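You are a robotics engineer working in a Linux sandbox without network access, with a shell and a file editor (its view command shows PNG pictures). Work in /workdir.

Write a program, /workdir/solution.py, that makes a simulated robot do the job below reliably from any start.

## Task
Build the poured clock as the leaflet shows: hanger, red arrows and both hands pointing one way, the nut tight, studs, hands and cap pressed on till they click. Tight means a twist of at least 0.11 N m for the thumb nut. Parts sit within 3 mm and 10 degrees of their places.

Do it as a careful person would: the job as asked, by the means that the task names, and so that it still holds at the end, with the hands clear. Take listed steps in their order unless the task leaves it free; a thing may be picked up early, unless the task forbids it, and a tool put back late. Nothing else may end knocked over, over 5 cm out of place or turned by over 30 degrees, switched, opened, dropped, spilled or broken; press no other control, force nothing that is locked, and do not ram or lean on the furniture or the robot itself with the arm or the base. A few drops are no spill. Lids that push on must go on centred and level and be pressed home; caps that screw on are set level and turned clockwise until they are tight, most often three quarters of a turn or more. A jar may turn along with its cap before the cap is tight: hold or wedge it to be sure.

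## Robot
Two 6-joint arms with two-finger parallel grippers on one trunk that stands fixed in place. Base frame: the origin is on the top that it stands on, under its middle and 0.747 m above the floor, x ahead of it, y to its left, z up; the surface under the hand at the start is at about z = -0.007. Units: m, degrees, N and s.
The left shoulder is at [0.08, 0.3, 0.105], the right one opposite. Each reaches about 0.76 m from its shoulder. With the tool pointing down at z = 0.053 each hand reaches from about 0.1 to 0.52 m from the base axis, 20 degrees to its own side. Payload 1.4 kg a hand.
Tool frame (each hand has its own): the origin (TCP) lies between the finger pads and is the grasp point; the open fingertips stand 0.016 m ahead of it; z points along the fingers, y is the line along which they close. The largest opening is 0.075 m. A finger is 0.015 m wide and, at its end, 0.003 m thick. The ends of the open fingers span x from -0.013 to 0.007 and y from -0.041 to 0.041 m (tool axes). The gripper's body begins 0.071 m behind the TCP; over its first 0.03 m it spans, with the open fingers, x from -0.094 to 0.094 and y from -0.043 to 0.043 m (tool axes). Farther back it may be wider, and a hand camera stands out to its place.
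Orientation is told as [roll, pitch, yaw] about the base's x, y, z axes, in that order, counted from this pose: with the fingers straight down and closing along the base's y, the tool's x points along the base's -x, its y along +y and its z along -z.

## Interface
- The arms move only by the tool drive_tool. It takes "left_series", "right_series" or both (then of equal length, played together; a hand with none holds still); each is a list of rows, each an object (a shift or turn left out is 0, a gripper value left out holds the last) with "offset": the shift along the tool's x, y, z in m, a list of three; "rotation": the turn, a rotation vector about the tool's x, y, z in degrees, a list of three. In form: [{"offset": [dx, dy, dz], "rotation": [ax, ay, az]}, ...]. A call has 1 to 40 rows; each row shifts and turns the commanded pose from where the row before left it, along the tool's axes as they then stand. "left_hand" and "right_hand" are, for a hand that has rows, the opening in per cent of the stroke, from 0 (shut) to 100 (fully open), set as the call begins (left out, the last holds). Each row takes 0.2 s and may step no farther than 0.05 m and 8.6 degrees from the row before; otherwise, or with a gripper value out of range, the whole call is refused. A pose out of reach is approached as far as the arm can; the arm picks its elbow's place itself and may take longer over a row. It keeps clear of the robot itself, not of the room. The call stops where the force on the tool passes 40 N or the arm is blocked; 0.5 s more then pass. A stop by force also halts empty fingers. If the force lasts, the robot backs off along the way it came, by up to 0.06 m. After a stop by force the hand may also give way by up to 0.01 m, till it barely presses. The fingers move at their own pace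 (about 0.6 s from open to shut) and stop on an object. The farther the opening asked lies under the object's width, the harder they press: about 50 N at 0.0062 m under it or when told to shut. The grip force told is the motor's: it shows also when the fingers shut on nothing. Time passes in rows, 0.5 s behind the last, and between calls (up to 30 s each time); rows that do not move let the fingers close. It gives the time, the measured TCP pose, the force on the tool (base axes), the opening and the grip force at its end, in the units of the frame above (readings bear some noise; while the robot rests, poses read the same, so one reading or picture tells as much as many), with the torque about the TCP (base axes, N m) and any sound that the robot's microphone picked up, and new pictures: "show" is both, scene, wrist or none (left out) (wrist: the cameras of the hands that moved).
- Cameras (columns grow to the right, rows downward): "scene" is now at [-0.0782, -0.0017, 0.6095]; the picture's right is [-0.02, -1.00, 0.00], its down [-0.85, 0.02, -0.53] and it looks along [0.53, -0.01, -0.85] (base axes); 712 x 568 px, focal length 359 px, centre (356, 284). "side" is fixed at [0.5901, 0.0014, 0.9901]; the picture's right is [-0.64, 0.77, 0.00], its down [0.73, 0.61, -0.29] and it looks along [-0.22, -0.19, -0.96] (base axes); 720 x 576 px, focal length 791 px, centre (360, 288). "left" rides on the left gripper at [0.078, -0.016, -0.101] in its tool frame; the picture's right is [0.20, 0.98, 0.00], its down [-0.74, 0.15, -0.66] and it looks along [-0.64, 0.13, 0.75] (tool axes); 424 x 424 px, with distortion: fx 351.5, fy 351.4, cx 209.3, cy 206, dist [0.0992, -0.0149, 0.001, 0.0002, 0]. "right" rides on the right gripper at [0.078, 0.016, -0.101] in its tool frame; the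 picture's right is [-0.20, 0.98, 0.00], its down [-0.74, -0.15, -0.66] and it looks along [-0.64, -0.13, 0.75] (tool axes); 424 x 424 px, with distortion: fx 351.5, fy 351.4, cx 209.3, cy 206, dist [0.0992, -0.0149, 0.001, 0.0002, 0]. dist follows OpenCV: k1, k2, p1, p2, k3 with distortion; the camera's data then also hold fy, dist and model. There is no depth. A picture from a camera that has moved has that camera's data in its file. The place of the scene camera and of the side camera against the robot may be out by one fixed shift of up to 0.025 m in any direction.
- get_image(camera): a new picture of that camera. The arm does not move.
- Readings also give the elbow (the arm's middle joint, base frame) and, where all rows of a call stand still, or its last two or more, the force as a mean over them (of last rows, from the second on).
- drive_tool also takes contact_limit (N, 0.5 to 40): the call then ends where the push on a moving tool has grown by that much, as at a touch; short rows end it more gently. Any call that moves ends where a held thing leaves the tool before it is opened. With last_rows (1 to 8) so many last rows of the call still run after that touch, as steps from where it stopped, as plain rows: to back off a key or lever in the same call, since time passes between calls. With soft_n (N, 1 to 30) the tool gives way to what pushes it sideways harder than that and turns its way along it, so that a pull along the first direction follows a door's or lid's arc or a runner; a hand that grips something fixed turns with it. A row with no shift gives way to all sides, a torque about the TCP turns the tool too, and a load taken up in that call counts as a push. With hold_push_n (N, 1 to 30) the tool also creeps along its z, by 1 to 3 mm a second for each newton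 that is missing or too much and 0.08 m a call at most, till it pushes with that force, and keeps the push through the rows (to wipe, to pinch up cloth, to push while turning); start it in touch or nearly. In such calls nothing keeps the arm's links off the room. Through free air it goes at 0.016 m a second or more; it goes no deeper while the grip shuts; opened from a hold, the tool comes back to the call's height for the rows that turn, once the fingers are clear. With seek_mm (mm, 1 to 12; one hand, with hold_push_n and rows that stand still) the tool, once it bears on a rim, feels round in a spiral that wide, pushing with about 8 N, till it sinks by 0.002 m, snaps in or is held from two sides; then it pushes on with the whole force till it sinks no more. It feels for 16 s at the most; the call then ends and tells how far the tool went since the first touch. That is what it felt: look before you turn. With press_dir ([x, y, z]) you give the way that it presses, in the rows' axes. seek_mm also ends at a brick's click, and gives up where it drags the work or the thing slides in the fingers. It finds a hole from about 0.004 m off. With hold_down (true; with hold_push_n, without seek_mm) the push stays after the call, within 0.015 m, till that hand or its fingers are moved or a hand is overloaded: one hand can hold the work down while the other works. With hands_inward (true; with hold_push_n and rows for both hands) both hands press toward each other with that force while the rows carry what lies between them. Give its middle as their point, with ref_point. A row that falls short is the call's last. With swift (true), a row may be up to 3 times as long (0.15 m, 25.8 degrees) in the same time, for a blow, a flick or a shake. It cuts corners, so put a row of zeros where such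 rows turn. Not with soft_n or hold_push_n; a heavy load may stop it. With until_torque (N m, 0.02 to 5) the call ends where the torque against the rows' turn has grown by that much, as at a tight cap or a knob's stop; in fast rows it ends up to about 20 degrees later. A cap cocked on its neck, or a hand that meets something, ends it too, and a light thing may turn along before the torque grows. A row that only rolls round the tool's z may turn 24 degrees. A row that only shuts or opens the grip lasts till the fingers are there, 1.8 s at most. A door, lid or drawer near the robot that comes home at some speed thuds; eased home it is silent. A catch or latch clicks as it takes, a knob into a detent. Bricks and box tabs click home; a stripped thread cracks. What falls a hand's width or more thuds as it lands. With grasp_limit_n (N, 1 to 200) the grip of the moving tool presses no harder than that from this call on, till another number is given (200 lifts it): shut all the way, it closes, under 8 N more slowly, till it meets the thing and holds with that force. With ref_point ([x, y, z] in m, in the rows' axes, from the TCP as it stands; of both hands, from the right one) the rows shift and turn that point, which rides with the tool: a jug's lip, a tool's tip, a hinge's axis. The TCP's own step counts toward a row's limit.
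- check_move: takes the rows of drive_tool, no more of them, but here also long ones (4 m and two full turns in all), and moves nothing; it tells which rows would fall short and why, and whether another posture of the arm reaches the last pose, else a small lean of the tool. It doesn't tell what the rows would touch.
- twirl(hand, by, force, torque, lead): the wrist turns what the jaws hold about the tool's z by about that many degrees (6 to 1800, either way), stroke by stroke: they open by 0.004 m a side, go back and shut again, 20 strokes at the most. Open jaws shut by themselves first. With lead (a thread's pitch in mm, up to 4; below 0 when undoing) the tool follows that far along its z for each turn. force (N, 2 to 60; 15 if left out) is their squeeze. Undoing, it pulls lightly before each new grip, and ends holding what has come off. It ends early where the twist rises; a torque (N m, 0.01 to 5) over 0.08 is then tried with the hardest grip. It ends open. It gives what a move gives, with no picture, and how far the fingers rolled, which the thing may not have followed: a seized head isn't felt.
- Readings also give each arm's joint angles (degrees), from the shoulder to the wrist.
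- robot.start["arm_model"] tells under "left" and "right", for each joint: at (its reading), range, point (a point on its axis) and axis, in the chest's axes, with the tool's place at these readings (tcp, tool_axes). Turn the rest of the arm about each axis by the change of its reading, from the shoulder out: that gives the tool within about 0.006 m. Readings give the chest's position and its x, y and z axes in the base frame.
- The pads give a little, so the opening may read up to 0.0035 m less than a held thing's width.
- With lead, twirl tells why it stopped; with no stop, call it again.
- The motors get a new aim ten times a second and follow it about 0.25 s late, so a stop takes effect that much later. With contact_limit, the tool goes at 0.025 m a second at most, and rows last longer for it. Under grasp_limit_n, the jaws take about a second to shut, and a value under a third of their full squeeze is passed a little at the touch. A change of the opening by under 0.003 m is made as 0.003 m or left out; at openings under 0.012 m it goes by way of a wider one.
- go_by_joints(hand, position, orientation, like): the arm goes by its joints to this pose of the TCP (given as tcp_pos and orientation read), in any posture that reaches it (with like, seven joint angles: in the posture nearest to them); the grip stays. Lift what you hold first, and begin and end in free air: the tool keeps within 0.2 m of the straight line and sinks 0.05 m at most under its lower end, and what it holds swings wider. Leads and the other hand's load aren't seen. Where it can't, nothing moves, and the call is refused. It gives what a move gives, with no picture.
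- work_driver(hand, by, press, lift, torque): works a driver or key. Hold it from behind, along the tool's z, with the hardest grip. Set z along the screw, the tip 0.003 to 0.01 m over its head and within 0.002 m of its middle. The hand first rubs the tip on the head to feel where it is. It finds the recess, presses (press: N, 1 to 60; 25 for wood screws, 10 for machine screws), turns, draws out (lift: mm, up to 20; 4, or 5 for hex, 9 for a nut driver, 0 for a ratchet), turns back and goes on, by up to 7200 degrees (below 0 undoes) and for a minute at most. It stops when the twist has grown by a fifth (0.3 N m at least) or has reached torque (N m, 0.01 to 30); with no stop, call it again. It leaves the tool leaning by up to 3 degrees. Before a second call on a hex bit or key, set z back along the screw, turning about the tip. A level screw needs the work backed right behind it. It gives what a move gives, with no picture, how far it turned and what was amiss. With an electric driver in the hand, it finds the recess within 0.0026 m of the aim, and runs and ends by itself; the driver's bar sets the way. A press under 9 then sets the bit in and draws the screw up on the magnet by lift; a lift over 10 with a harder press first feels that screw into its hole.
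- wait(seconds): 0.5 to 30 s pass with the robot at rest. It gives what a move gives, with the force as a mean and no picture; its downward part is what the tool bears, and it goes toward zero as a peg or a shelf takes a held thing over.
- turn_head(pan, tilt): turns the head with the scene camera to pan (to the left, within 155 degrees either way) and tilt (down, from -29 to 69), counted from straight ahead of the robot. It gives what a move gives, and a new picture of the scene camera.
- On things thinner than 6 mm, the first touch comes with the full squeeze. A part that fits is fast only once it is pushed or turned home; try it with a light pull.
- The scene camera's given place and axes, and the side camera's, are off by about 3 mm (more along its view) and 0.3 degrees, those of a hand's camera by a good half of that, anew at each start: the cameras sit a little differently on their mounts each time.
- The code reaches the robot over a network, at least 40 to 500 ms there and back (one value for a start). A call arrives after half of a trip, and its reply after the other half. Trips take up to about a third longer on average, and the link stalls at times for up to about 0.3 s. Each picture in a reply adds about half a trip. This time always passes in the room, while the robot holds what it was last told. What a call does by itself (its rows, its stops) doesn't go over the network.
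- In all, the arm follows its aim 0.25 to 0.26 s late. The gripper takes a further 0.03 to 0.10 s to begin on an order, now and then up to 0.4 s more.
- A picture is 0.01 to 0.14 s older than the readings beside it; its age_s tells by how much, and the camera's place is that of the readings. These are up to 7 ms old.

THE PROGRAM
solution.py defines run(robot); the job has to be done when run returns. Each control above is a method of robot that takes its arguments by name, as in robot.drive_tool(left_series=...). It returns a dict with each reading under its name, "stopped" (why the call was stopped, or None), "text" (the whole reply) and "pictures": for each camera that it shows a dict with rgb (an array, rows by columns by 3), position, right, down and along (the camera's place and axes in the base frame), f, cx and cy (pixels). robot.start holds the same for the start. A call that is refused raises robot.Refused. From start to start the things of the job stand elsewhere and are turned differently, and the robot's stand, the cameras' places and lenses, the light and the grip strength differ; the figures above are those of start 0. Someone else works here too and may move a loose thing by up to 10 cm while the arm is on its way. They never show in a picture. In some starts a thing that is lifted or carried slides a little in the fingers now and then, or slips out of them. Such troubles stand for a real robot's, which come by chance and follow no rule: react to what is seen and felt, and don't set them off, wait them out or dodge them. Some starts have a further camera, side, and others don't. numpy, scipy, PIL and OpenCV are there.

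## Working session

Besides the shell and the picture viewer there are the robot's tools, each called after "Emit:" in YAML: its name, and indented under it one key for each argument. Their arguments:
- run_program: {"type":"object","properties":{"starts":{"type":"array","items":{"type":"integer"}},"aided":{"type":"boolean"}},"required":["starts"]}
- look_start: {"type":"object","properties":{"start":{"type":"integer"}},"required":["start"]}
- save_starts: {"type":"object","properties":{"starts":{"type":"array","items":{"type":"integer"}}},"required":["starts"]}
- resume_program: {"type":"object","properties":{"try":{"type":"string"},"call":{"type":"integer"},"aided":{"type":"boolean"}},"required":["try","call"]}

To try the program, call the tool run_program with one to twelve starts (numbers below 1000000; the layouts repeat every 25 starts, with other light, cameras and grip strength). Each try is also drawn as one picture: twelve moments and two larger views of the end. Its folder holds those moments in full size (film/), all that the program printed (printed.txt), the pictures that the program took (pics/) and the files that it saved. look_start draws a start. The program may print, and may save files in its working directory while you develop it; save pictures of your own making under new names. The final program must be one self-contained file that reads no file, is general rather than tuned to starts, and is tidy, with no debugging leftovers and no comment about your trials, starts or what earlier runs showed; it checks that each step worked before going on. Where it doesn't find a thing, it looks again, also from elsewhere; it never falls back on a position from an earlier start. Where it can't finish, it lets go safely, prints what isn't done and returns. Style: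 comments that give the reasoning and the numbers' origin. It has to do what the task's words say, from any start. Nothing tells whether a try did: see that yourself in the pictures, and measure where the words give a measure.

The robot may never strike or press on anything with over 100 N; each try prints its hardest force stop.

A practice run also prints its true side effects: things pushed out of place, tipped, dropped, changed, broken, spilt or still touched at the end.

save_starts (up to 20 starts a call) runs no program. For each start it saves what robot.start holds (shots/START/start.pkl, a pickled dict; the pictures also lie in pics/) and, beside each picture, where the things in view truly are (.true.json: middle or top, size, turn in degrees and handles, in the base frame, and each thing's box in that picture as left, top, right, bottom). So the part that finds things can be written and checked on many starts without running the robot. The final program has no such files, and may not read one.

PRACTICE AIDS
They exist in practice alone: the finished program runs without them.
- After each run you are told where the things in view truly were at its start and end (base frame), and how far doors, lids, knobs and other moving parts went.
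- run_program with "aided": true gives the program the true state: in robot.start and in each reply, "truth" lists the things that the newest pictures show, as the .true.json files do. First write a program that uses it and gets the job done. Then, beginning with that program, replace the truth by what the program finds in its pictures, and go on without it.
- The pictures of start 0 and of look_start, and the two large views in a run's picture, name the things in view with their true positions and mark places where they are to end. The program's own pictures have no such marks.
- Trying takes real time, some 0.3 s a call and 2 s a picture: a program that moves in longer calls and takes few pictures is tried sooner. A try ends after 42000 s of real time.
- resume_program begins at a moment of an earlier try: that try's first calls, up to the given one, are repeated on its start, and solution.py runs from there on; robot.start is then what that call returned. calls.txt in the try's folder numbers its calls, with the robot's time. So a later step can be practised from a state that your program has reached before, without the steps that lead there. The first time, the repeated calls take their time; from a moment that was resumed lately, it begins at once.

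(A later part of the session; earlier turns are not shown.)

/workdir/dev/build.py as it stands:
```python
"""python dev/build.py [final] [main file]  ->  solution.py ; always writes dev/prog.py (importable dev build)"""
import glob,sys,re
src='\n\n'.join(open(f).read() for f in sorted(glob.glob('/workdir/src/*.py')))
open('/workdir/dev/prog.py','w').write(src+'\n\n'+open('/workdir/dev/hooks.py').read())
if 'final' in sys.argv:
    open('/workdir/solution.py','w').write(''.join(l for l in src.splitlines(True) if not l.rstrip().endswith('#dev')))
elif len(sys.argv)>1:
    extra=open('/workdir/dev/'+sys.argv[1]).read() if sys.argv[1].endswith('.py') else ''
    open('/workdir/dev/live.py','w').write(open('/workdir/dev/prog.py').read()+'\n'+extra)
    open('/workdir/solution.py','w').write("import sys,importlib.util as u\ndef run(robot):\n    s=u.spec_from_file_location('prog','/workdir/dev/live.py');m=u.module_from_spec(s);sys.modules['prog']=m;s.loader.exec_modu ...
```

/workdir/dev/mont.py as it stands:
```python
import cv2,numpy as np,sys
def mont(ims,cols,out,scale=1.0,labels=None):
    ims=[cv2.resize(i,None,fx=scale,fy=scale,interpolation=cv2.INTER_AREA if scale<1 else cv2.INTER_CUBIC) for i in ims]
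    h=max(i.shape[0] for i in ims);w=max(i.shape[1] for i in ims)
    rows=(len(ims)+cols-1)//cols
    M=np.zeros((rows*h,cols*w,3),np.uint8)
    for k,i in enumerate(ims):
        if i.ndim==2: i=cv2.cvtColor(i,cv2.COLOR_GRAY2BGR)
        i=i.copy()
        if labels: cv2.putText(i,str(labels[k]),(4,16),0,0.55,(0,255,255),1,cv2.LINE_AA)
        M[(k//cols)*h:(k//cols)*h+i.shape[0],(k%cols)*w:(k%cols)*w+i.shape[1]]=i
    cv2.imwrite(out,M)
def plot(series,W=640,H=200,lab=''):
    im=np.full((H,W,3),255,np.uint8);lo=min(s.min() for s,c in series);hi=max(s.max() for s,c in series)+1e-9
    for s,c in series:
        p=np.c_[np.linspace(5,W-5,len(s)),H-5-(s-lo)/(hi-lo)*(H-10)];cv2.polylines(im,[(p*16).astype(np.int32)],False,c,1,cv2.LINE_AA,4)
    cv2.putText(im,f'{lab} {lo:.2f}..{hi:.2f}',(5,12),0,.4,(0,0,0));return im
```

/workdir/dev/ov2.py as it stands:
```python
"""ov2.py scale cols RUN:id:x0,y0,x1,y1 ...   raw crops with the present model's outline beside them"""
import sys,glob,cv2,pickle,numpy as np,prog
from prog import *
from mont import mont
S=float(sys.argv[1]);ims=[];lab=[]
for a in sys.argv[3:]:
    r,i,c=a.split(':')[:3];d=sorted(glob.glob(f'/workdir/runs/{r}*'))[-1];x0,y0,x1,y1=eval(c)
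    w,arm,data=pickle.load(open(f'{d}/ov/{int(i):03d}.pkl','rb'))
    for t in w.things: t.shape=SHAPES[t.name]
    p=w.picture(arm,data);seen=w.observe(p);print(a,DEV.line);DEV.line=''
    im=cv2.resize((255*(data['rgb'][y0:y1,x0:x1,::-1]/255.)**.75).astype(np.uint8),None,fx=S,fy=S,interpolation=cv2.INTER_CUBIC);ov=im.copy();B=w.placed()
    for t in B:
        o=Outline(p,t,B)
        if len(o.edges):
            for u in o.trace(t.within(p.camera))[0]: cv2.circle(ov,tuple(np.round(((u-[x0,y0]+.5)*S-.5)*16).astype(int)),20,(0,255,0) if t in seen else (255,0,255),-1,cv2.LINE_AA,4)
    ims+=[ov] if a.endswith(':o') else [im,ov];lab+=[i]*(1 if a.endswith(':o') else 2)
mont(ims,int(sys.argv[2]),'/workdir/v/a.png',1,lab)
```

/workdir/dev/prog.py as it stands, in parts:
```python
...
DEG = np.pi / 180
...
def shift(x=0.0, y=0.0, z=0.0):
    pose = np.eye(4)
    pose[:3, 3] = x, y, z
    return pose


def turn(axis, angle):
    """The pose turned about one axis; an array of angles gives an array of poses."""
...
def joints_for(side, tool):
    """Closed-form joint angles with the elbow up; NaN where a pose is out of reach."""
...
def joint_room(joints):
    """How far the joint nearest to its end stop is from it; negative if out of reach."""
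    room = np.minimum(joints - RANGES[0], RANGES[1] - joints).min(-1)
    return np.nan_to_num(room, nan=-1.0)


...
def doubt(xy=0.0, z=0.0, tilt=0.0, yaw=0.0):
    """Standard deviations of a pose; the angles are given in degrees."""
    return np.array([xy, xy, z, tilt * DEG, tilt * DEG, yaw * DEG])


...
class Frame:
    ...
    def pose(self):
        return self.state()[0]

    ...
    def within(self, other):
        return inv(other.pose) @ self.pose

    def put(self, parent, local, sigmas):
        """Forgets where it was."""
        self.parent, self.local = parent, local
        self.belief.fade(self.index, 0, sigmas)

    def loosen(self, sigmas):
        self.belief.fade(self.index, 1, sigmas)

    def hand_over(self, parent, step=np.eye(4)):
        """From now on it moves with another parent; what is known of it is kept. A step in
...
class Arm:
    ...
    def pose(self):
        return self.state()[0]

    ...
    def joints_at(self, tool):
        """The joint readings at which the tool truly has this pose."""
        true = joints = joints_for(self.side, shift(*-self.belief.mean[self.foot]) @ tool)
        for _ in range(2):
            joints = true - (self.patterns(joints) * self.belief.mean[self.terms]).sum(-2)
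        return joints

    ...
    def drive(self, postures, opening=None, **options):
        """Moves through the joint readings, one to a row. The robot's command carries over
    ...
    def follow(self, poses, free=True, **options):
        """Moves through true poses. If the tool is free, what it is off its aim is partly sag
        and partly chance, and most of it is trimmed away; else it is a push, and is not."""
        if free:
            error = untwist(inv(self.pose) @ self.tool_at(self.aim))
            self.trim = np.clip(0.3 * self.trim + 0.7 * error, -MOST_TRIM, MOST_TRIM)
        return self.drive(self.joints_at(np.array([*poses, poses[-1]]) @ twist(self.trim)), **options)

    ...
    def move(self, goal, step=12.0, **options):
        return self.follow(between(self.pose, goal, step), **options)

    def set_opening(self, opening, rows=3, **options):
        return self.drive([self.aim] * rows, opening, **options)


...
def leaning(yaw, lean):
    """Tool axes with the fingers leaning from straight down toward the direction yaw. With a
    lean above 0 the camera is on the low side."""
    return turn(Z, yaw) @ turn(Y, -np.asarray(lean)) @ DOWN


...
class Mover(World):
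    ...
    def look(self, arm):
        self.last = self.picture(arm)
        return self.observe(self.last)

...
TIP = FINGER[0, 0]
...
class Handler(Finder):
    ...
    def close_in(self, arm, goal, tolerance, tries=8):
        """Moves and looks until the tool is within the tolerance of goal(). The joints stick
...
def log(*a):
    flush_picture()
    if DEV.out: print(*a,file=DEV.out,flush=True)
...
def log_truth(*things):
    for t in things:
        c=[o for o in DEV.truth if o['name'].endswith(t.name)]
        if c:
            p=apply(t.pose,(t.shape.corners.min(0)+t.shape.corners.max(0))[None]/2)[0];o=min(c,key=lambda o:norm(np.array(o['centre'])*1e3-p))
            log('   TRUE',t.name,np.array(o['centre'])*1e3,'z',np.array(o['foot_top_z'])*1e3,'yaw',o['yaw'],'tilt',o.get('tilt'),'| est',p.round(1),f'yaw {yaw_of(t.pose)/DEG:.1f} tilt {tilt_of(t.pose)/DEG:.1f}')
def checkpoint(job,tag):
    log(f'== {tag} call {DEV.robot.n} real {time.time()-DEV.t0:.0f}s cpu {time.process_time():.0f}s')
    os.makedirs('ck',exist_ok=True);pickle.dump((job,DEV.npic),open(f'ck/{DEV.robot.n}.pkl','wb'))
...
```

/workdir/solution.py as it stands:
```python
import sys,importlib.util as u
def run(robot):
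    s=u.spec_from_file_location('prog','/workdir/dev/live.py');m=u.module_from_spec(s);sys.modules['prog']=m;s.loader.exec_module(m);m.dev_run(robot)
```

```bash
cd /workdir; dev/L '019*' '.' '^end' 160 | grep -v '^ miss' | tail -75
```

```text
 off [0.43 0.02 7.01] push [0.02 0.19 0 ] stuck 0
 TRUE steel washer [336 55 42] z [40 43] yaw -149.0 tilt 2 | est [331.9 55.8 43.4] yaw -68.1 tilt 0.2
 c220 r 4r at [332.2 56.3 51.5] lag [-0.8 1.3 -1 ] F [1 1 1] op 17.4 
 p105: dial(220 0.77 1.0 m0.8) move(55 0.82 0.5 m0.3) stee(42 0.98 0.1 m0.3)
 off [0.41 -0.14 2.29] push [-0.07 0.39 0 ] stuck 0
 TRUE steel washer [336 54 37] z [36 38] yaw -149.0 tilt 2 | est [331.7 55.7 38.7] yaw -68.1 tilt 0.2
 c222 r 3r at [331.4 57.9 51.5] lag [-0 0.1 -1.1] F [-1 0 0] op 31.4 
 c223 r 8r at [330.5 56.7 106.5] lag [0 1.4 -0.1] F [-2 -2 -0] op 31.4 
 p106: dial(215 0.89 1.0 m2.1) stee(52 0.96 0.2 m1.2) move!(49 0.33 0.5 m1.1) hold!(31 0.13 0.6 m1.4) puck!(33 0.27 0.5 m5.6)
 TRUE steel washer [337 54 35] z [34 35] yaw -154.0 tilt 0 | est [331.4 56.1 36.4] yaw 176.7 tilt 0.3
plan thumb nut 1 9 4 0.2216305657214433 [41 371] [19 19]
 c225 r 11r at [240.2 -252 60.2] lag [-1.1 0.2 1.4] F [0 0 -0] op 45.4 
 p107: boar(399 0.94 0.9 m1.4) thum(100 0.95 0.9 m0.4) stud(43 0.72 0.5 m1.9) stud(22 0.77 0.5 m1.0) stud(17 0.94 0.9 m1.7)
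 c227 r 3r at [237.7 -251.9 43 ] lag [-0.1 -0.2 -0.9] F [-0 -0 0] op 33.4 
 p108: boar(371 0.95 0.9 m1.8) thum(100 0.96 0.9 m1.6) stud(44 0.86 0.8 m1.1) stud(23 0.83 0.8 m0.8) stud(22 0.91 0.4 m0.1)
 c229 r 2r at [238.4 -251.9 31.6] lag [-0.1 0.3 -0.7] F [0 0 0] op 33.4 
 p109: boar(333 0.95 0.9 m1.1) thum(102 0.97 0.9 m1.2) stud(50 0.88 0.9 m1.2) stud(16 1.00 0.5 m0.7)
 c231 r 3r at [238.4 -252.4 31.2] lag [-0 0.6 -0.2] F [0 -1 1] op 21.6 
 c232 r 7r at [238.8 -252.2 58.9] lag [1 0.4 3.7] F [-0 -1 -0] op 21.6 
 p110: boar(335 0.94 0.9 m0.7) thum(82 0.84 0.9 m0.4) minu(76 0.96 1.0 m0.5) hold(46 0.87 0.8 m1.3) stud(42 0.79 0.6 m1.1) dial(23 0.83 0.8 m1.7) stud(21 0.86 0
 in hand [-0.62 0.84 0.78 -0.09 -0.03 0.16]
 TRUE thumb nut [245 -252 46] z [42 50] yaw -177.0 tilt 0 | est [239.2 -251.8 47.8] yaw -87.4 tilt 0.1
== held thumb nut call 233 real 58s cpu 5s
 c234 r 11r at [330.1 53.8 94.1] lag [0.3 2.4 0.7] F [-2 -2 -2] op 21.6 
 p111: dial(203 0.88 1.0 m1.1) thum(80 0.97 0.9 m0.5) stee(53 0.92 0.2 m0.5) move!(51 0.39 0.5 m0.6) hold!(24 0.04 0.5 m1.2)
 c236 r 2r at [330.2 55.4 82.5] lag [1.3 1.4 -0.5] F [-2 -2 -1] op 21.6 
 p112: dial(209 0.84 1.0 m0.6) thum(79 0.92 0.9 m0.2) stee(55 0.95 0.1 m0.7) move!(34 0.44 0.5 m0.7) hold!(18 0.17 0.7 m0.3)
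 c238 r 3r at [332.2 55.5 65.2] lag [0.7 0.8 3.6] F [1 1 0] op 21.6 
 p113: dial(228 0.83 0.9 m1.5) thum(75 0.93 0.9 m0.2) stee!(45 0.80 0.1 m1.2) move!(19 0.37 0.5 m0.8)
 c240 r 2r at [332.7 54.5 65.4] lag [0.5 1.1 3.7] F [-0 1 -0] op 21.6 
 p114: dial(226 0.81 1.0 m1.2) thum(75 0.95 0.9 m0.4) stee(46 0.87 0.1 m0.4)
 c242 r 2r at [332.3 55.6 67 ] lag [-0 1 2.3] F [1 3 -0] op 21.6 
 p115: dial(225 0.83 1.0 m0.7) thum(77 0.96 0.9 m0.2) stee(48 0.92 0.1 m0.2) move!(24 0.38 0.5 m0.5)
 c244 r 2r at [331.5 55.5 65.6] lag [0.7 0.5 2.8] F [2 2 1] op 21.6 
 p116: dial(228 0.84 1.0 m0.8) thum(76 0.96 0.9 m0.3) stee(44 0.91 0.1 m1.0) move!(16 0.38 0.5 m0.5)
 off [0.55 0.29 13.35] push [0 0 0] stuck 0
 TRUE thumb nut [338 54 53] z [49 57] yaw -168.0 tilt 0 | est [332.3 55.6 54.5] yaw -78.4 tilt 0.2
 c246 r 4r at [332 55.5 64.3] lag [-0.4 0.9 0.4] F [2 2 0] op 21.6 
 p117: dial(229 0.80 1.0 m0.3) thum(75 0.96 0.9 m0.2) stee(41 0.88 0.1 m0.3) move!(20 0.10 0.5 m0.2)
 off [0.2 0.6 11.82] push [0 0 0] stuck 0
 TRUE thumb nut [338 54 51] z [47 55] yaw -168.0 tilt 0 | est [332.5 56 53 ] yaw -78.4 tilt 0.3
 c248 r 4r at [331.7 55.9 63.3] lag [-0.4 0.7 -0.3] F [2 2 3] op 21.6 
 p118: dial(226 0.79 1.0 m0.6) thum(74 0.92 0.9 m0.3) stee!(41 0.76 0.1 m0.4) move!(19 0.21 0.5 m0.4)
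 off [-0.09 0.64 11.01] push [-0.31 0.04 0 ] stuck 1
 TRUE thumb nut [338 54 50] z [46 54] yaw -168.0 tilt 0 | est [332.5 56.3 52.2] yaw -78.4 tilt 0.3
== stuck call 249 real 82s cpu 7s
 c250 r 3r at [333.1 54.4 62.1] lag [-1.5 1.6 0.7] F [-2 -3 5] op 21.6 {'hold_push_n': 5, 'seek_mm': 2, 'press_dir': [0.17772681258572504, -0.003746356016734569
time: 378.5
left_tcp_pos: [0.2687, 0.3025, 0.3941]
left_orientation: [-0.3, -52.3, 0.3]
left_ft_force: [-0.6, 0.8, -1.2]
left_mean force: [0.11, -0.46, -1.14]
left_wrist_torque: [0.0, -0.02, -0.05]
left_opening: 0.0328
left_grasp_force: 0.1
left_joint angles: [-1.4, -20.4, 0.0, 61.8, 86.2, 88.9, -0.
 p119: dial(230 0.82 1.0 m1.5) thum(74 0.96 0.9 m0.2) stee!(44 0.77 0.1 m0.4) move!(19 0.26 0.5 m0.2)
 off [-0.19 0.8 10.96] push [-0 -0 0] stuck 2
 TRUE thumb nut [338 55 50] z [46 55] yaw -168.0 tilt 2 | est [332.6 56.2 52.2] yaw -78.7 tilt 2.5
== stuck call 251 real 125s cpu 7s
 c252 r 3r at [333.2 54.1 62.4] lag [-0.8 0.8 -0.1] F [0 2 9] op 21.6 {'hold_push_n': 5, 'seek_mm': 2, 'press_dir': [0.21101633396196895, -0.02315293371305498, 
time: 396.1
left_tcp_pos: [0.2687, 0.3025, 0.3941]
left_orientation: [-0.3, -52.3, 0.3]
left_ft_force: [-0.3, -0.9, -1.1]
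left_mean force: [0.07, -0.5, -1.11]
left_wrist_torque: [0.02, -0.03, -0.02]
left_opening: 0.0328
left_grasp_force: 0.1
left_joint angles: [-1.4, -20.4, 0.0, 61.8, 86.2, 88.9, -0
 p120: dial(229 0.81 1.0 m1.7) thum(74 0.92 0.9 m0.2) stee(44 0.84 0.1 m0.6) move!(19 0.26 0.5 m0.4)
 off [-0.17 0.75 11.02] push [-0 -0 0] stuck 3
 TRUE thumb nut [338 55 50] z [46 55] yaw -167.0 tilt 3 | est [332.5 56.1 52.2] yaw -78.2 tilt 3.4
== nut on call 253 real 167s cpu 8s
end 253 calls 120 pictures real 167s cpu 8s
```

```bash
cd /workdir/dev; export OMP_NUM_THREADS=1; grep -A0 'c250\|c252' ../runs/019*/log.txt | cut -c170-700; python ov2.py 2.5 3 019:106:100,90,340,310:o 019:111:100,50,340,270:o 019:118:100,80,340,300:o 2>&1 | tail
```

```text
6, 0.9840727335439766]}  {'the right tool went since the first touch': [0.0, 0.0002, 0.0]}

9772082932833357]}  {'the right tool went since the first touch': [0.0, 0.0001, -0.0001]}
019:106:100,90,340,310:o   dial(215 0.89 1.0 m2.1) stee(52 0.96 0.2 m1.2) move!(49 0.33 0.5 m1.1) hold!(31 0.13 0.6 m1.4) puck!(33 0.27 0.5 m5.6)
019:111:100,50,340,270:o   dial(203 0.88 1.0 m1.1) thum(80 0.97 0.9 m0.5) stee(53 0.92 0.2 m0.5) move!(51 0.39 0.5 m0.6) hold!(24 0.04 0.5 m1.2)
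019:118:100,80,340,300:o   dial(226 0.79 1.0 m0.6) thum(74 0.92 0.9 m0.3) stee!(41 0.76 0.1 m0.4) move!(19 0.21 0.5 m0.4)
```

View /workdir/v/a.png

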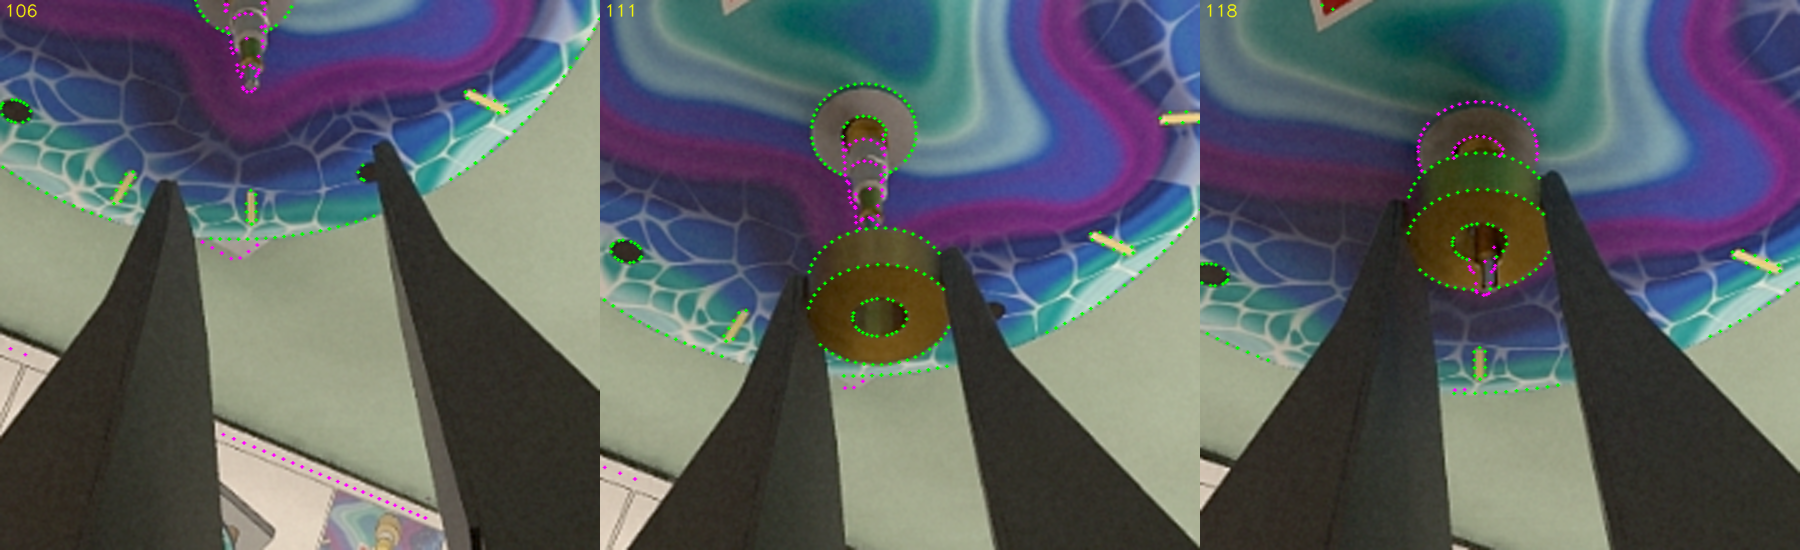

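```bash
cd /workdir/dev; export OMP_NUM_THREADS=1; cat > m5.py <<'E'
def main(robot,j):
    K=j.kit;H,M,D,N=K['holder'],K['movement'],K['dial'],K['thumb nut'];a=N.parent
    def rep(r): log('    Tz',r[a.name+'_wrist_torque'],'grip',r[a.name+'_grasp_force'],'h',N.within(M)[:3,3])
    def tool(yaw,z,lean=0): return shift(*M.pose[:3,3])@shift(z=z)@leaning(yaw,lean)@shift(z=-TIP)
    for k in range(3):
        c=N.pose[:3,3];T=a.pose
        r=a.follow([shift(*c)@shift(z=-4)@turn(Z,-x*DEG)@shift(*-c)@T for x in range(5,31,5)],False);j.look(a);rep(r);log_truth(N,D)
    a.held=None;N.hand_over(M);a.set_opening(32);N.loosen(doubt(.5,3,2,0));j.look(a);log_truth(N)
    Y=np.arange(-180,180,5)*DEG
    for s in range(3):
        z=N.within(M)[2,3]+1;Q=a.joints_at(tool(Y,z));ok=joint_room(Q)>2*DEG;log('ok',ok.sum(),Q[ok][:,5].min()/DEG,Q[ok][:,5].max()/DEG)
        k=np.where(ok,Q[:,5],9).argmin();y=Y[k]
        a.drive(np.linspace(a.aim,Q[k],int(abs(Q[k]-a.aim).max()/(7*DEG))+2)[1:]);j.look(a);j.close_in(a,lambda:tool(y,z),1)
        r=a.set_opening(0);rep(r)
        for h in range(3):
            r=a.follow([tool(y-(h*70+x)*DEG,z-3) for x in range(7,71,7)],False);N.loosen(doubt(.1,1,.5,0));j.look(a);rep(r);log_truth(N,D)
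        a.set_opening(32);j.look(a);checkpoint(j,'stroke')
E
echo "019_start7 249" > resume.txt; python build.py m5.py
```

```text
(no output)
```

Emit:
resume_program:
  try: "019_start7"
  call: 249
  aided: true

```text
start 7: the program ran to its end; ended at 397 s after 26 calls; force stops 0; side effects: clock dial is still touched; clock works is still touched; clock nut is still touched; picture: runs/020_start7/film.png
truly, at the start (base frame, m): clock holder middle [0.336, 0.043, 0.012], turned 177.0 degrees; clock movement middle [0.144, 0.11, 0.024], turned -157.0 degrees; steel hanger middle [0.378, -0.145, 0.014], turned -87.0 degrees; rubber washer middle [0.24, -0.152, 0.015], turned -177.0 degrees; poured dial middle [0.278, 0.254, 0.033], turned -174.0 degrees; steel washer middle [0.242, -0.202, 0.015], turned -177.0 degrees; thumb nut middle [0.245, -0.252, 0.018], turned -177.0 degrees; hour stud middle [0.177, -0.104, 0.003], turned -33.0 degrees; hour stud middle [0.191, -0.219, 0.003], turned 3.0 degrees; hour stud middle [0.474, -0.099, 0.003], turned -26.0 degrees; hour stud middle [0.248, -0.332, 0.003], turned -30.0 degrees; hour hand middle [0.399, -0.209, 0.017], turned 93.0 degrees; minute hand middle [0.388, -0.259, 0.017], turned 93.0 degrees; red cap middle [0.144, -0.146, 0.002], turned -157.0 degrees; parts board middle [0.328, -0.208, 0.008], turned -87.0 degrees; leaflet middle [0.612, 0.135, 0.128], turned -92.0 degrees
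truly, at the end (base frame, m): clock holder middle [0.336, 0.043, 0.012], turned 177.0 degrees; clock movement middle [0.336, 0.064, 0.043], turned 177.0 degrees; poured dial middle [0.335, 0.063, 0.04], turned 161.0 degrees; steel washer middle [0.336, 0.064, 0.043], turned -155.0 degrees; thumb nut middle [0.336, 0.067, 0.052], turned -175.0 degrees; hour stud middle [0.177, -0.104, 0.003], turned -33.0 degrees; hour stud middle [0.191, -0.219, 0.003], turned 3.0 degrees; hour stud middle [0.474, -0.099, 0.003], turned -26.0 degrees; hour stud middle [0.248, -0.332, 0.003], turned -30.0 degrees; hour hand middle [0.399, -0.209, 0.017], turned 93.0 degrees; minute hand middle [0.388, -0.259, 0.017], turned 93.0 degrees; red cap middle [0.144, -0.146, 0.002], turned -157.0 degrees; wooden puck middle [0.278, 0.254, 0.013], turned 146.0 degrees; leaflet middle [0.612, 0.135, 0.128], turned -92.0 degrees; parts board middle [0.327, -0.208, 0.008], turned -87.0 degrees
Traceback (most recent call last):
  File "/workdir/dev/live.py", line 1530, in dev_run
    try: main(DEV.robot,job)
         ~~~~^^^^^^^^^^^^^^^
  File "/workdir/dev/live.py", line 1548, in main
    a.drive(np.linspace(a.aim,Q[k],int(abs(Q[k]-a.aim).max()/(7*DEG))+2)[1:]);j.look(a);j.close_in(a,lambda:tool(y,z),1)
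                                                                                        ~~~~~~~~~~^^^^^^^^^^^^^^^^^^^^^^
  File "/workdir/dev/live.py", line 1433, in close_in
    raise Trouble(f"the {arm.name} hand came up against something")
prog.Trouble: the right hand came up against something
```

```bash
cd /workdir; dev/L '020*' '.' '^end' 140 | grep -v '^ miss\|^ p[0-9]' | sed 's/| est.*//' | tail -75
```

```text
 c250 r 7r at [331.6 54.6 63.3] lag [1.8 -1.4 -1.1] F [1 -0 -0] op 21.6 
 Tz [0.02, 0.03, 0.05] grip 54.0 h [1.59 -0.13 38.85]
 TRUE thumb nut [336 54 50] z [46 54] yaw 163.0 tilt 0 
 TRUE dial [337 54 31] z [29 34] yaw 160.0 tilt 0 
 c252 r 7r at [330.5 56.7 58.8] lag [-0.4 -3.4 3.3] F [2 1 -1] op 21.6 
 Tz [0.03, 0.06, 0.06] grip 53.9 h [0.51 -0.05 33.68]
 TRUE thumb nut [336 55 46] z [41 50] yaw 135.0 tilt 1 
 TRUE dial [335 55 32] z [29 35] yaw 159.0 tilt 0 
 c254 r 7r at [330.2 56.8 58.1] lag [0.9 -2.9 -3.9] F [-0 -1 1] op 21.6 
 Tz [-0.01, 0.09, 0.07] grip 53.7 h [-0.11 0.27 33.45]
 TRUE thumb nut [336 54 46] z [41 50] yaw 105.0 tilt 1 
 TRUE dial [335 54 32] z [28 36] yaw 159.0 tilt 1 
 c256 r 3r at [331.1 55 57.9] lag [1.1 -2 -3.8] F [-1 0 -0] op 31.6 
 TRUE thumb nut [336 55 45] z [41 49] yaw 106.0 tilt 0 
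ok 45 -115.53976006403231 114.5961366011297
 c258 r 30r at [344.8 36.2 63.1] lag [-14.7 21.4 -3.9] F [-0 -6 2] op 31.2 
 c260 r 4r at [344.8 37.1 63 ] lag [-20.1 29.8 -6.9] F [4 -5 4] op 31.2 
 c262 r 4r at [347.7 36.4 65.3] lag [-20.8 27 -10.6] F [3 -6 3] op 31.2 
 c264 r 4r at [348.4 37.1 64.9] lag [-20.9 26.5 -14 ] F [3 -6 3] op 31.2 
 c266 r 4r at [348.5 36.7 64.1] lag [-21.9 26.7 -13.3] F [4 -4 4] op 31.2 
 c268 r 4r at [348.7 38.1 65 ] lag [-22.7 23.8 -14.3] F [3 -7 4] op 31.2 
 c270 r 4r at [349.9 41.3 65.8] lag [-23.6 20.8 -15.5] F [2 -5 4] op 31.2 
 c272 r 4r at [349.7 46.8 67.5] lag [-24 15.8 -17.1] F [2 -5 4] op 31.2 
 c274 r 3r at [350.4 47 67.9] lag [-24.2 14.8 -17.5] F [4 -4 5] op 31.2 
Traceback (most recent call last):
 File "/workdir/dev/live.py", line 1530, in dev_run
 try: main(DEV.robot,job)
 ~~~~^^^^^^^^^^^^^^^
 File "/workdir/dev/live.py", line 1548, in main
 a.drive(np.linspace(a.aim,Q[k],int(abs(Q[k]-a.aim).max()/(7*DEG))+2)[1:]);j.look(a);j.close_in(a,lambda:tool(y,z),1)
 ~~~~~~~~~~^^^^^^^^^^^^^^^^^^^^^^
 File "/workdir/dev/live.py", line 1433, in close_in
 raise Trouble(f"the {arm.name} hand came up against something")
prog.Trouble: the right hand came up against something

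end 275 calls 131 pictures real 58s cpu 4s
```

```bash
cd /workdir/dev; export OMP_NUM_THREADS=1; cat > m5.py <<'E'
def rub(a,T,R,n=24,per=4.8): return a.follow([shift(R*(1-k/n)*np.cos(k*2*np.pi/per),R*(1-k/n)*np.sin(k*2*np.pi/per))@T for k in range(n+1)],False)
def main(robot,j):
    K=j.kit;H,M,D,N=K['holder'],K['movement'],K['dial'],K['thumb nut'];a=j.arms[1]
    def rep(r): log('    Tz',r[a.name+'_wrist_torque'],'grip',r[a.name+'_grasp_force'],'h',N.within(M)[:3,3],'lag6',(joints_for(a.side,a.command)-a.joints)/DEG)
    def tool(yaw,z,lean=0): return shift(*M.pose[:3,3])@shift(z=z)@leaning(yaw,lean)@shift(z=-TIP)
    if N.parent is a:
        r=rub(a,shift(*(M.pose@[0,0,37,1]-N.pose[:,3])[:3])@a.pose,3);j.look(a);rep(r);log_truth(N)
        r=a.move(shift(*(M.pose@[0,0,30,1]-N.pose[:,3])[:3])@a.pose,2,free=False);j.look(a);rep(r);log_truth(N)
        for k in range(2):
            c=N.pose[:3,3];T=a.pose
            r=a.follow([shift(*c)@shift(z=-3)@turn(Z,-x*DEG)@shift(*-c)@T for x in range(5,41,5)],False);j.look(a);rep(r);log_truth(N)
        a.held=None;N.hand_over(M);a.set_opening(34);N.loosen(doubt(.5,3,2,0));j.look(a);log_truth(N)
    Y=np.arange(-180,180,5)*DEG
    for s in range(4):
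        z=N.within(M)[2,3]+3;Q=a.joints_at(tool(Y,z));ok=np.flatnonzero(joint_room(Q)>2*DEG);ok=ok[np.argsort(-Q[ok,5])];ok=ok[Q[ok,5]<a.joints[5]];y=Y[ok[-1]]
        a.move(tool(Y[ok[0]],z),5);a.follow(tool(Y[ok],z));j.look(a);j.close_in(a,lambda:tool(y,z),1.5)
        r=a.set_opening(0);rep(r)
        for h in range(3):
            r=a.follow([tool(y-(h*70+x)*DEG,z-1-h*.5) for x in range(7,71,7)],False);N.loosen(doubt(.1,1,.5,0));j.look(a);rep(r);log_truth(N,D,H)
            if abs(r[a.name+'_wrist_torque'][2])>.25: return
        a.set_opening(34);j.look(a);checkpoint(j,'stroke')
E
echo "019_start7 249" > resume.txt; python build.py m5.py
```

```text
(no output)
```

Emit:
resume_program:
  try: "019_start7"
  call: 249
  aided: true

```text
start 7: the program ran to its end; ended at 381 s after 12 calls; force stops 0; side effects: none; picture: runs/021_start7/film.png
truly, at the start (base frame, m): clock holder middle [0.336, 0.043, 0.012], turned 177.0 degrees; clock movement middle [0.144, 0.11, 0.024], turned -157.0 degrees; steel hanger middle [0.378, -0.145, 0.014], turned -87.0 degrees; rubber washer middle [0.24, -0.152, 0.015], turned -177.0 degrees; poured dial middle [0.278, 0.254, 0.033], turned -174.0 degrees; steel washer middle [0.242, -0.202, 0.015], turned -177.0 degrees; thumb nut middle [0.245, -0.252, 0.018], turned -177.0 degrees; hour stud middle [0.177, -0.104, 0.003], turned -33.0 degrees; hour stud middle [0.191, -0.219, 0.003], turned 3.0 degrees; hour stud middle [0.474, -0.099, 0.003], turned -26.0 degrees; hour stud middle [0.248, -0.332, 0.003], turned -30.0 degrees; hour hand middle [0.399, -0.209, 0.017], turned 93.0 degrees; minute hand middle [0.388, -0.259, 0.017], turned 93.0 degrees; red cap middle [0.144, -0.146, 0.002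], turned -157.0 degrees; parts board middle [0.328, -0.208, 0.008], turned -87.0 degrees; leaflet middle [0.612, 0.135, 0.128], turned -92.0 degrees
truly, at the end (base frame, m): clock holder middle [0.336, 0.043, 0.012], turned 177.0 degrees; clock movement middle [0.337, 0.055, 0.036], turned 177.0 degrees; poured dial middle [0.337, 0.054, 0.031], turned 160.0 degrees; steel washer middle [0.337, 0.054, 0.035], turned -154.0 degrees; thumb nut middle [0.337, 0.055, 0.045], turned 113.0 degrees; hour stud middle [0.177, -0.104, 0.003], turned -33.0 degrees; hour stud middle [0.191, -0.219, 0.003], turned 3.0 degrees; hour stud middle [0.474, -0.099, 0.003], turned -26.0 degrees; hour stud middle [0.248, -0.332, 0.003], turned -30.0 degrees; hour hand middle [0.399, -0.209, 0.017], turned 93.0 degrees; minute hand middle [0.388, -0.259, 0.017], turned 93.0 degrees; red cap middle [0.144, -0.146, 0.002], turned -157.0 degrees; wooden puck middle [0.278, 0.254, 0.013], turned 146.0 degrees; parts board middle [0.327, -0.208, 0.008], turned -87.0 degrees; leaflet middle [0.612, 0.135, 0.128], turned -92.0 degrees
 in main
    a.move(tool(Y[ok[0]],z),5);a.follow(tool(Y[ok],z));j.look(a);j.close_in(a,lambda:tool(y,z),1.5)
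                               ~~~~~~~~^^^^^^^^^^^^^^^
  File "/workdir/dev/live.py", line 884, in follow
    return self.drive(self.joints_at(np.array([*poses, poses[-1]]) @ twist(self.trim)), **options)
           ~~~~~~~~~~^^^^^^^^^^^^^^^^^^^^^^^^^^^^^^^^^^^^^^^^^^^^^^^^^^^^^^^^^^^^^^^^^^^^^^^^^^^^^
  File "/workdir/dev/live.py", line 870, in drive
    reply = self.robot.drive_tool(**{self.name + "_series": rows}, **options)
  File "/workdir/dev/live.py", line 1513, in g
    s.n+=1;r=f(**a);s.note(r);return r
             ~^^^^^
           ~~~~~~~~~~~~^^
Refused: row 15 steps farther than a row can; nothing moved
```

```bash
cd /workdir; dev/L '021*' '.' '^end' 140 | grep -v '^ miss\|^ p[0-9]' | sed 's/| est.*//' | awk '/TRUE/{printf "%s", $0; next}{printf "\n%s", $0}' | sed 's/TRUE//g' | tail -60
```

```text
 c250 r 26r at [332.4 56.3 64.5] lag [0.9 0.9 -0.5] F [-1 -1 -1] op 21.6 
 Tz [0.03, -0.03, -0.01] grip 54.6 h [-0.23 -1.57 40.11] lag6 [0.03 0.24 -0.29 -0.04 0.19 0.14]  thumb nut [338 56 52] z [47 56] yaw -167.0 tilt 0 
 c252 r 7r at [331.7 56.1 63.3] lag [0.3 -0 -6 ] F [2 2 3] op 21.6 
 Tz [-0.06, 0.04, 0.0] grip 54.1 h [-0.15 -1.28 39.22] lag6 [-0.09 0.87 -0.14 -0.05 -0.2 -0.15]  thumb nut [338 55 51] z [46 55] yaw -167.0 tilt 1 
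 c254 r 9r at [331.5 56.5 63.9] lag [1.9 -0.7 0.2] F [0 1 0] op 21.6 
 Tz [0.02, 0.01, 0.02] grip 54.0 h [0.13 -1.44 39.18] lag6 [-0.24 0.54 -0.95 0.72 -0.01 0.04]  thumb nut [338 55 51] z [46 55] yaw 153.0 tilt 2 
 c256 r 9r at [330.8 56.7 62.1] lag [1.2 -0.4 -0.4] F [-1 -1 -1] op 21.6 
 Tz [-0.01, 0.05, 0.0] grip 53.6 h [0.79 0.05 38.06] lag6 [-0.08 0.39 -0.57 0.47 0.2 0.24]  thumb nut [337 54 49] z [45 54] yaw 113.0 tilt 2 
 c258 r 3r at [331 56.3 62.7] lag [0.4 -0.3 -0.6] F [-0 0 1] op 33.6   thumb nut [337 55 45] z [41 49] yaw 113.0 tilt 0 
 c260 r 3r at [333.1 54.7 59.8] lag [-0.1 0.2 0.4] F [-1 -2 -0] op 33.6 
Traceback (most recent call last):
 File "/workdir/dev/live.py", line 1530, in dev_run
 try: main(DEV.robot,job)
 ~~~~^^^^^^^^^^^^^^^
 File "/workdir/dev/live.py", line 1551, in main
 a.move(tool(Y[ok[0]],z),5);a.follow(tool(Y[ok],z));j.look(a);j.close_in(a,lambda:tool(y,z),1.5)
 ~~~~~~~~^^^^^^^^^^^^^^^
 File "/workdir/dev/live.py", line 884, in follow
 return self.drive(self.joints_at(np.array([*poses, poses[-1]]) @ twist(self.trim)), **options)
 ~~~~~~~~~~^^^^^^^^^^^^^^^^^^^^^^^^^^^^^^^^^^^^^^^^^^^^^^^^^^^^^^^^^^^^^^^^^^^^^^^^^^^^^
 File "/workdir/dev/live.py", line 870, in drive
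 reply = self.robot.drive_tool(**{self.name + "_series": rows}, **options)
 File "/workdir/dev/live.py", line 1513, in g
 s.n+=1;r=f(**a);s.note(r);return r
 ~^^^^^
Refused: row 15 steps farther than a row can; nothing moved

end 261 calls 123 pictures real 26s cpu 2s
```

```bash
cd /workdir/dev; export OMP_NUM_THREADS=1; cat > m5.py <<'E'
def main(robot,j):
    K=j.kit;H,M,D,N=K['holder'],K['movement'],K['dial'],K['thumb nut'];a=j.arms[1]
    def rep(r): log('    Tz',r[a.name+'_wrist_torque'][2],'h',N.within(M)[:3,3],'lag6',((joints_for(a.side,a.command)-a.joints)/DEG)[5].round(2))
    def tool(yaw,z,lean): return shift(*M.pose[:3,3])@shift(z=z)@leaning(yaw,lean)@shift(-1.5,0,-TIP)
    if N.parent is a:
        a.held=None;N.hand_over(M);a.set_opening(34);N.put(M,shift(z=33.3),doubt(.3,1,1,0));j.look(a);log_truth(N)
    Y=np.arange(-360,360,5)*DEG+np.arctan2(-a.pose[1,0],-a.pose[0,0])
    for lean in np.arange(-20,36,5)*DEG:
        Q=a.joints_at(tool(Y,33,lean));ok=(joint_room(Q)>2*DEG)[:72];log(round(lean/DEG),''.join('#' if o else '.' for o in ok))
    lean=10*DEG
    for s in range(7):
        z=N.within(M)[2,3]+3;y=np.arctan2(-a.pose[1,0],-a.pose[0,0]);Y=y+np.arange(0,300,7)*DEG;n=np.argmin(joint_room(a.joints_at(tool(Y,z,lean)))>2*DEG);Y=Y[:max(n,1)];y=Y[-1]
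        a.move(tool(Y[0],z,lean),5);a.follow(tool(Y,z,lean));j.look(a);j.close_in(a,lambda:tool(y,z,lean),1.5)
        r=a.set_opening(0);rep(r);Y=y-np.arange(7,300,7)*DEG;n=np.argmin(joint_room(a.joints_at(tool(Y,z,lean)))>2*DEG)
        for h in range(0,n,7):
            r=a.follow(tool(Y[h:min(h+7,n)],z-1-h*.05,lean),False);N.loosen(doubt(.1,1,.5,0));j.look(a);rep(r);log_truth(N,D,H)
            if abs(r[a.name+'_wrist_torque'][2])>.25: return
        a.set_opening(34);j.look(a);checkpoint(j,'stroke')
E
echo "019_start7 249" > resume.txt; python build.py m5.py
```

```text
(no output)
```

Emit:
resume_program:
  try: "019_start7"
  call: 249
  aided: true

```text
start 7: the program ran to its end; ended at 572 s after 134 calls; force stops 0; side effects: none; picture: runs/022_start7/film.png
truly, at the start (base frame, m): clock holder middle [0.336, 0.043, 0.012], turned 177.0 degrees; clock movement middle [0.144, 0.11, 0.024], turned -157.0 degrees; steel hanger middle [0.378, -0.145, 0.014], turned -87.0 degrees; rubber washer middle [0.24, -0.152, 0.015], turned -177.0 degrees; poured dial middle [0.278, 0.254, 0.033], turned -174.0 degrees; steel washer middle [0.242, -0.202, 0.015], turned -177.0 degrees; thumb nut middle [0.245, -0.252, 0.018], turned -177.0 degrees; hour stud middle [0.177, -0.104, 0.003], turned -33.0 degrees; hour stud middle [0.191, -0.219, 0.003], turned 3.0 degrees; hour stud middle [0.474, -0.099, 0.003], turned -26.0 degrees; hour stud middle [0.248, -0.332, 0.003], turned -30.0 degrees; hour hand middle [0.399, -0.209, 0.017], turned 93.0 degrees; minute hand middle [0.388, -0.259, 0.017], turned 93.0 degrees; red cap middle [0.144, -0.146, 0.002], turned -157.0 degrees; parts board middle [0.328, -0.208, 0.008], turned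 -87.0 degrees; leaflet middle [0.612, 0.135, 0.128], turned -92.0 degrees
truly, at the end (base frame, m): clock holder middle [0.336, 0.043, 0.012], turned 177.0 degrees; clock movement middle [0.336, 0.055, 0.036], turned 176.0 degrees; poured dial middle [0.337, 0.055, 0.031], turned 156.0 degrees; steel washer middle [0.336, 0.055, 0.035], turned -159.0 degrees; thumb nut middle [0.336, 0.055, 0.041], turned 52.0 degrees; hour stud middle [0.177, -0.104, 0.003], turned -33.0 degrees; hour stud middle [0.191, -0.219, 0.003], turned 3.0 degrees; hour stud middle [0.474, -0.099, 0.003], turned -26.0 degrees; hour stud middle [0.248, -0.332, 0.003], turned -30.0 degrees; hour hand middle [0.399, -0.209, 0.017], turned 93.0 degrees; red cap middle [0.144, -0.146, 0.002], turned -157.0 degrees; wooden puck middle [0.278, 0.254, 0.013], turned 146.0 degrees; parts board middle [0.327, -0.208, 0.008], turned -87.0 degrees; leaflet middle [0.612, 0.135, 0.128], turned -92.0 degrees
```

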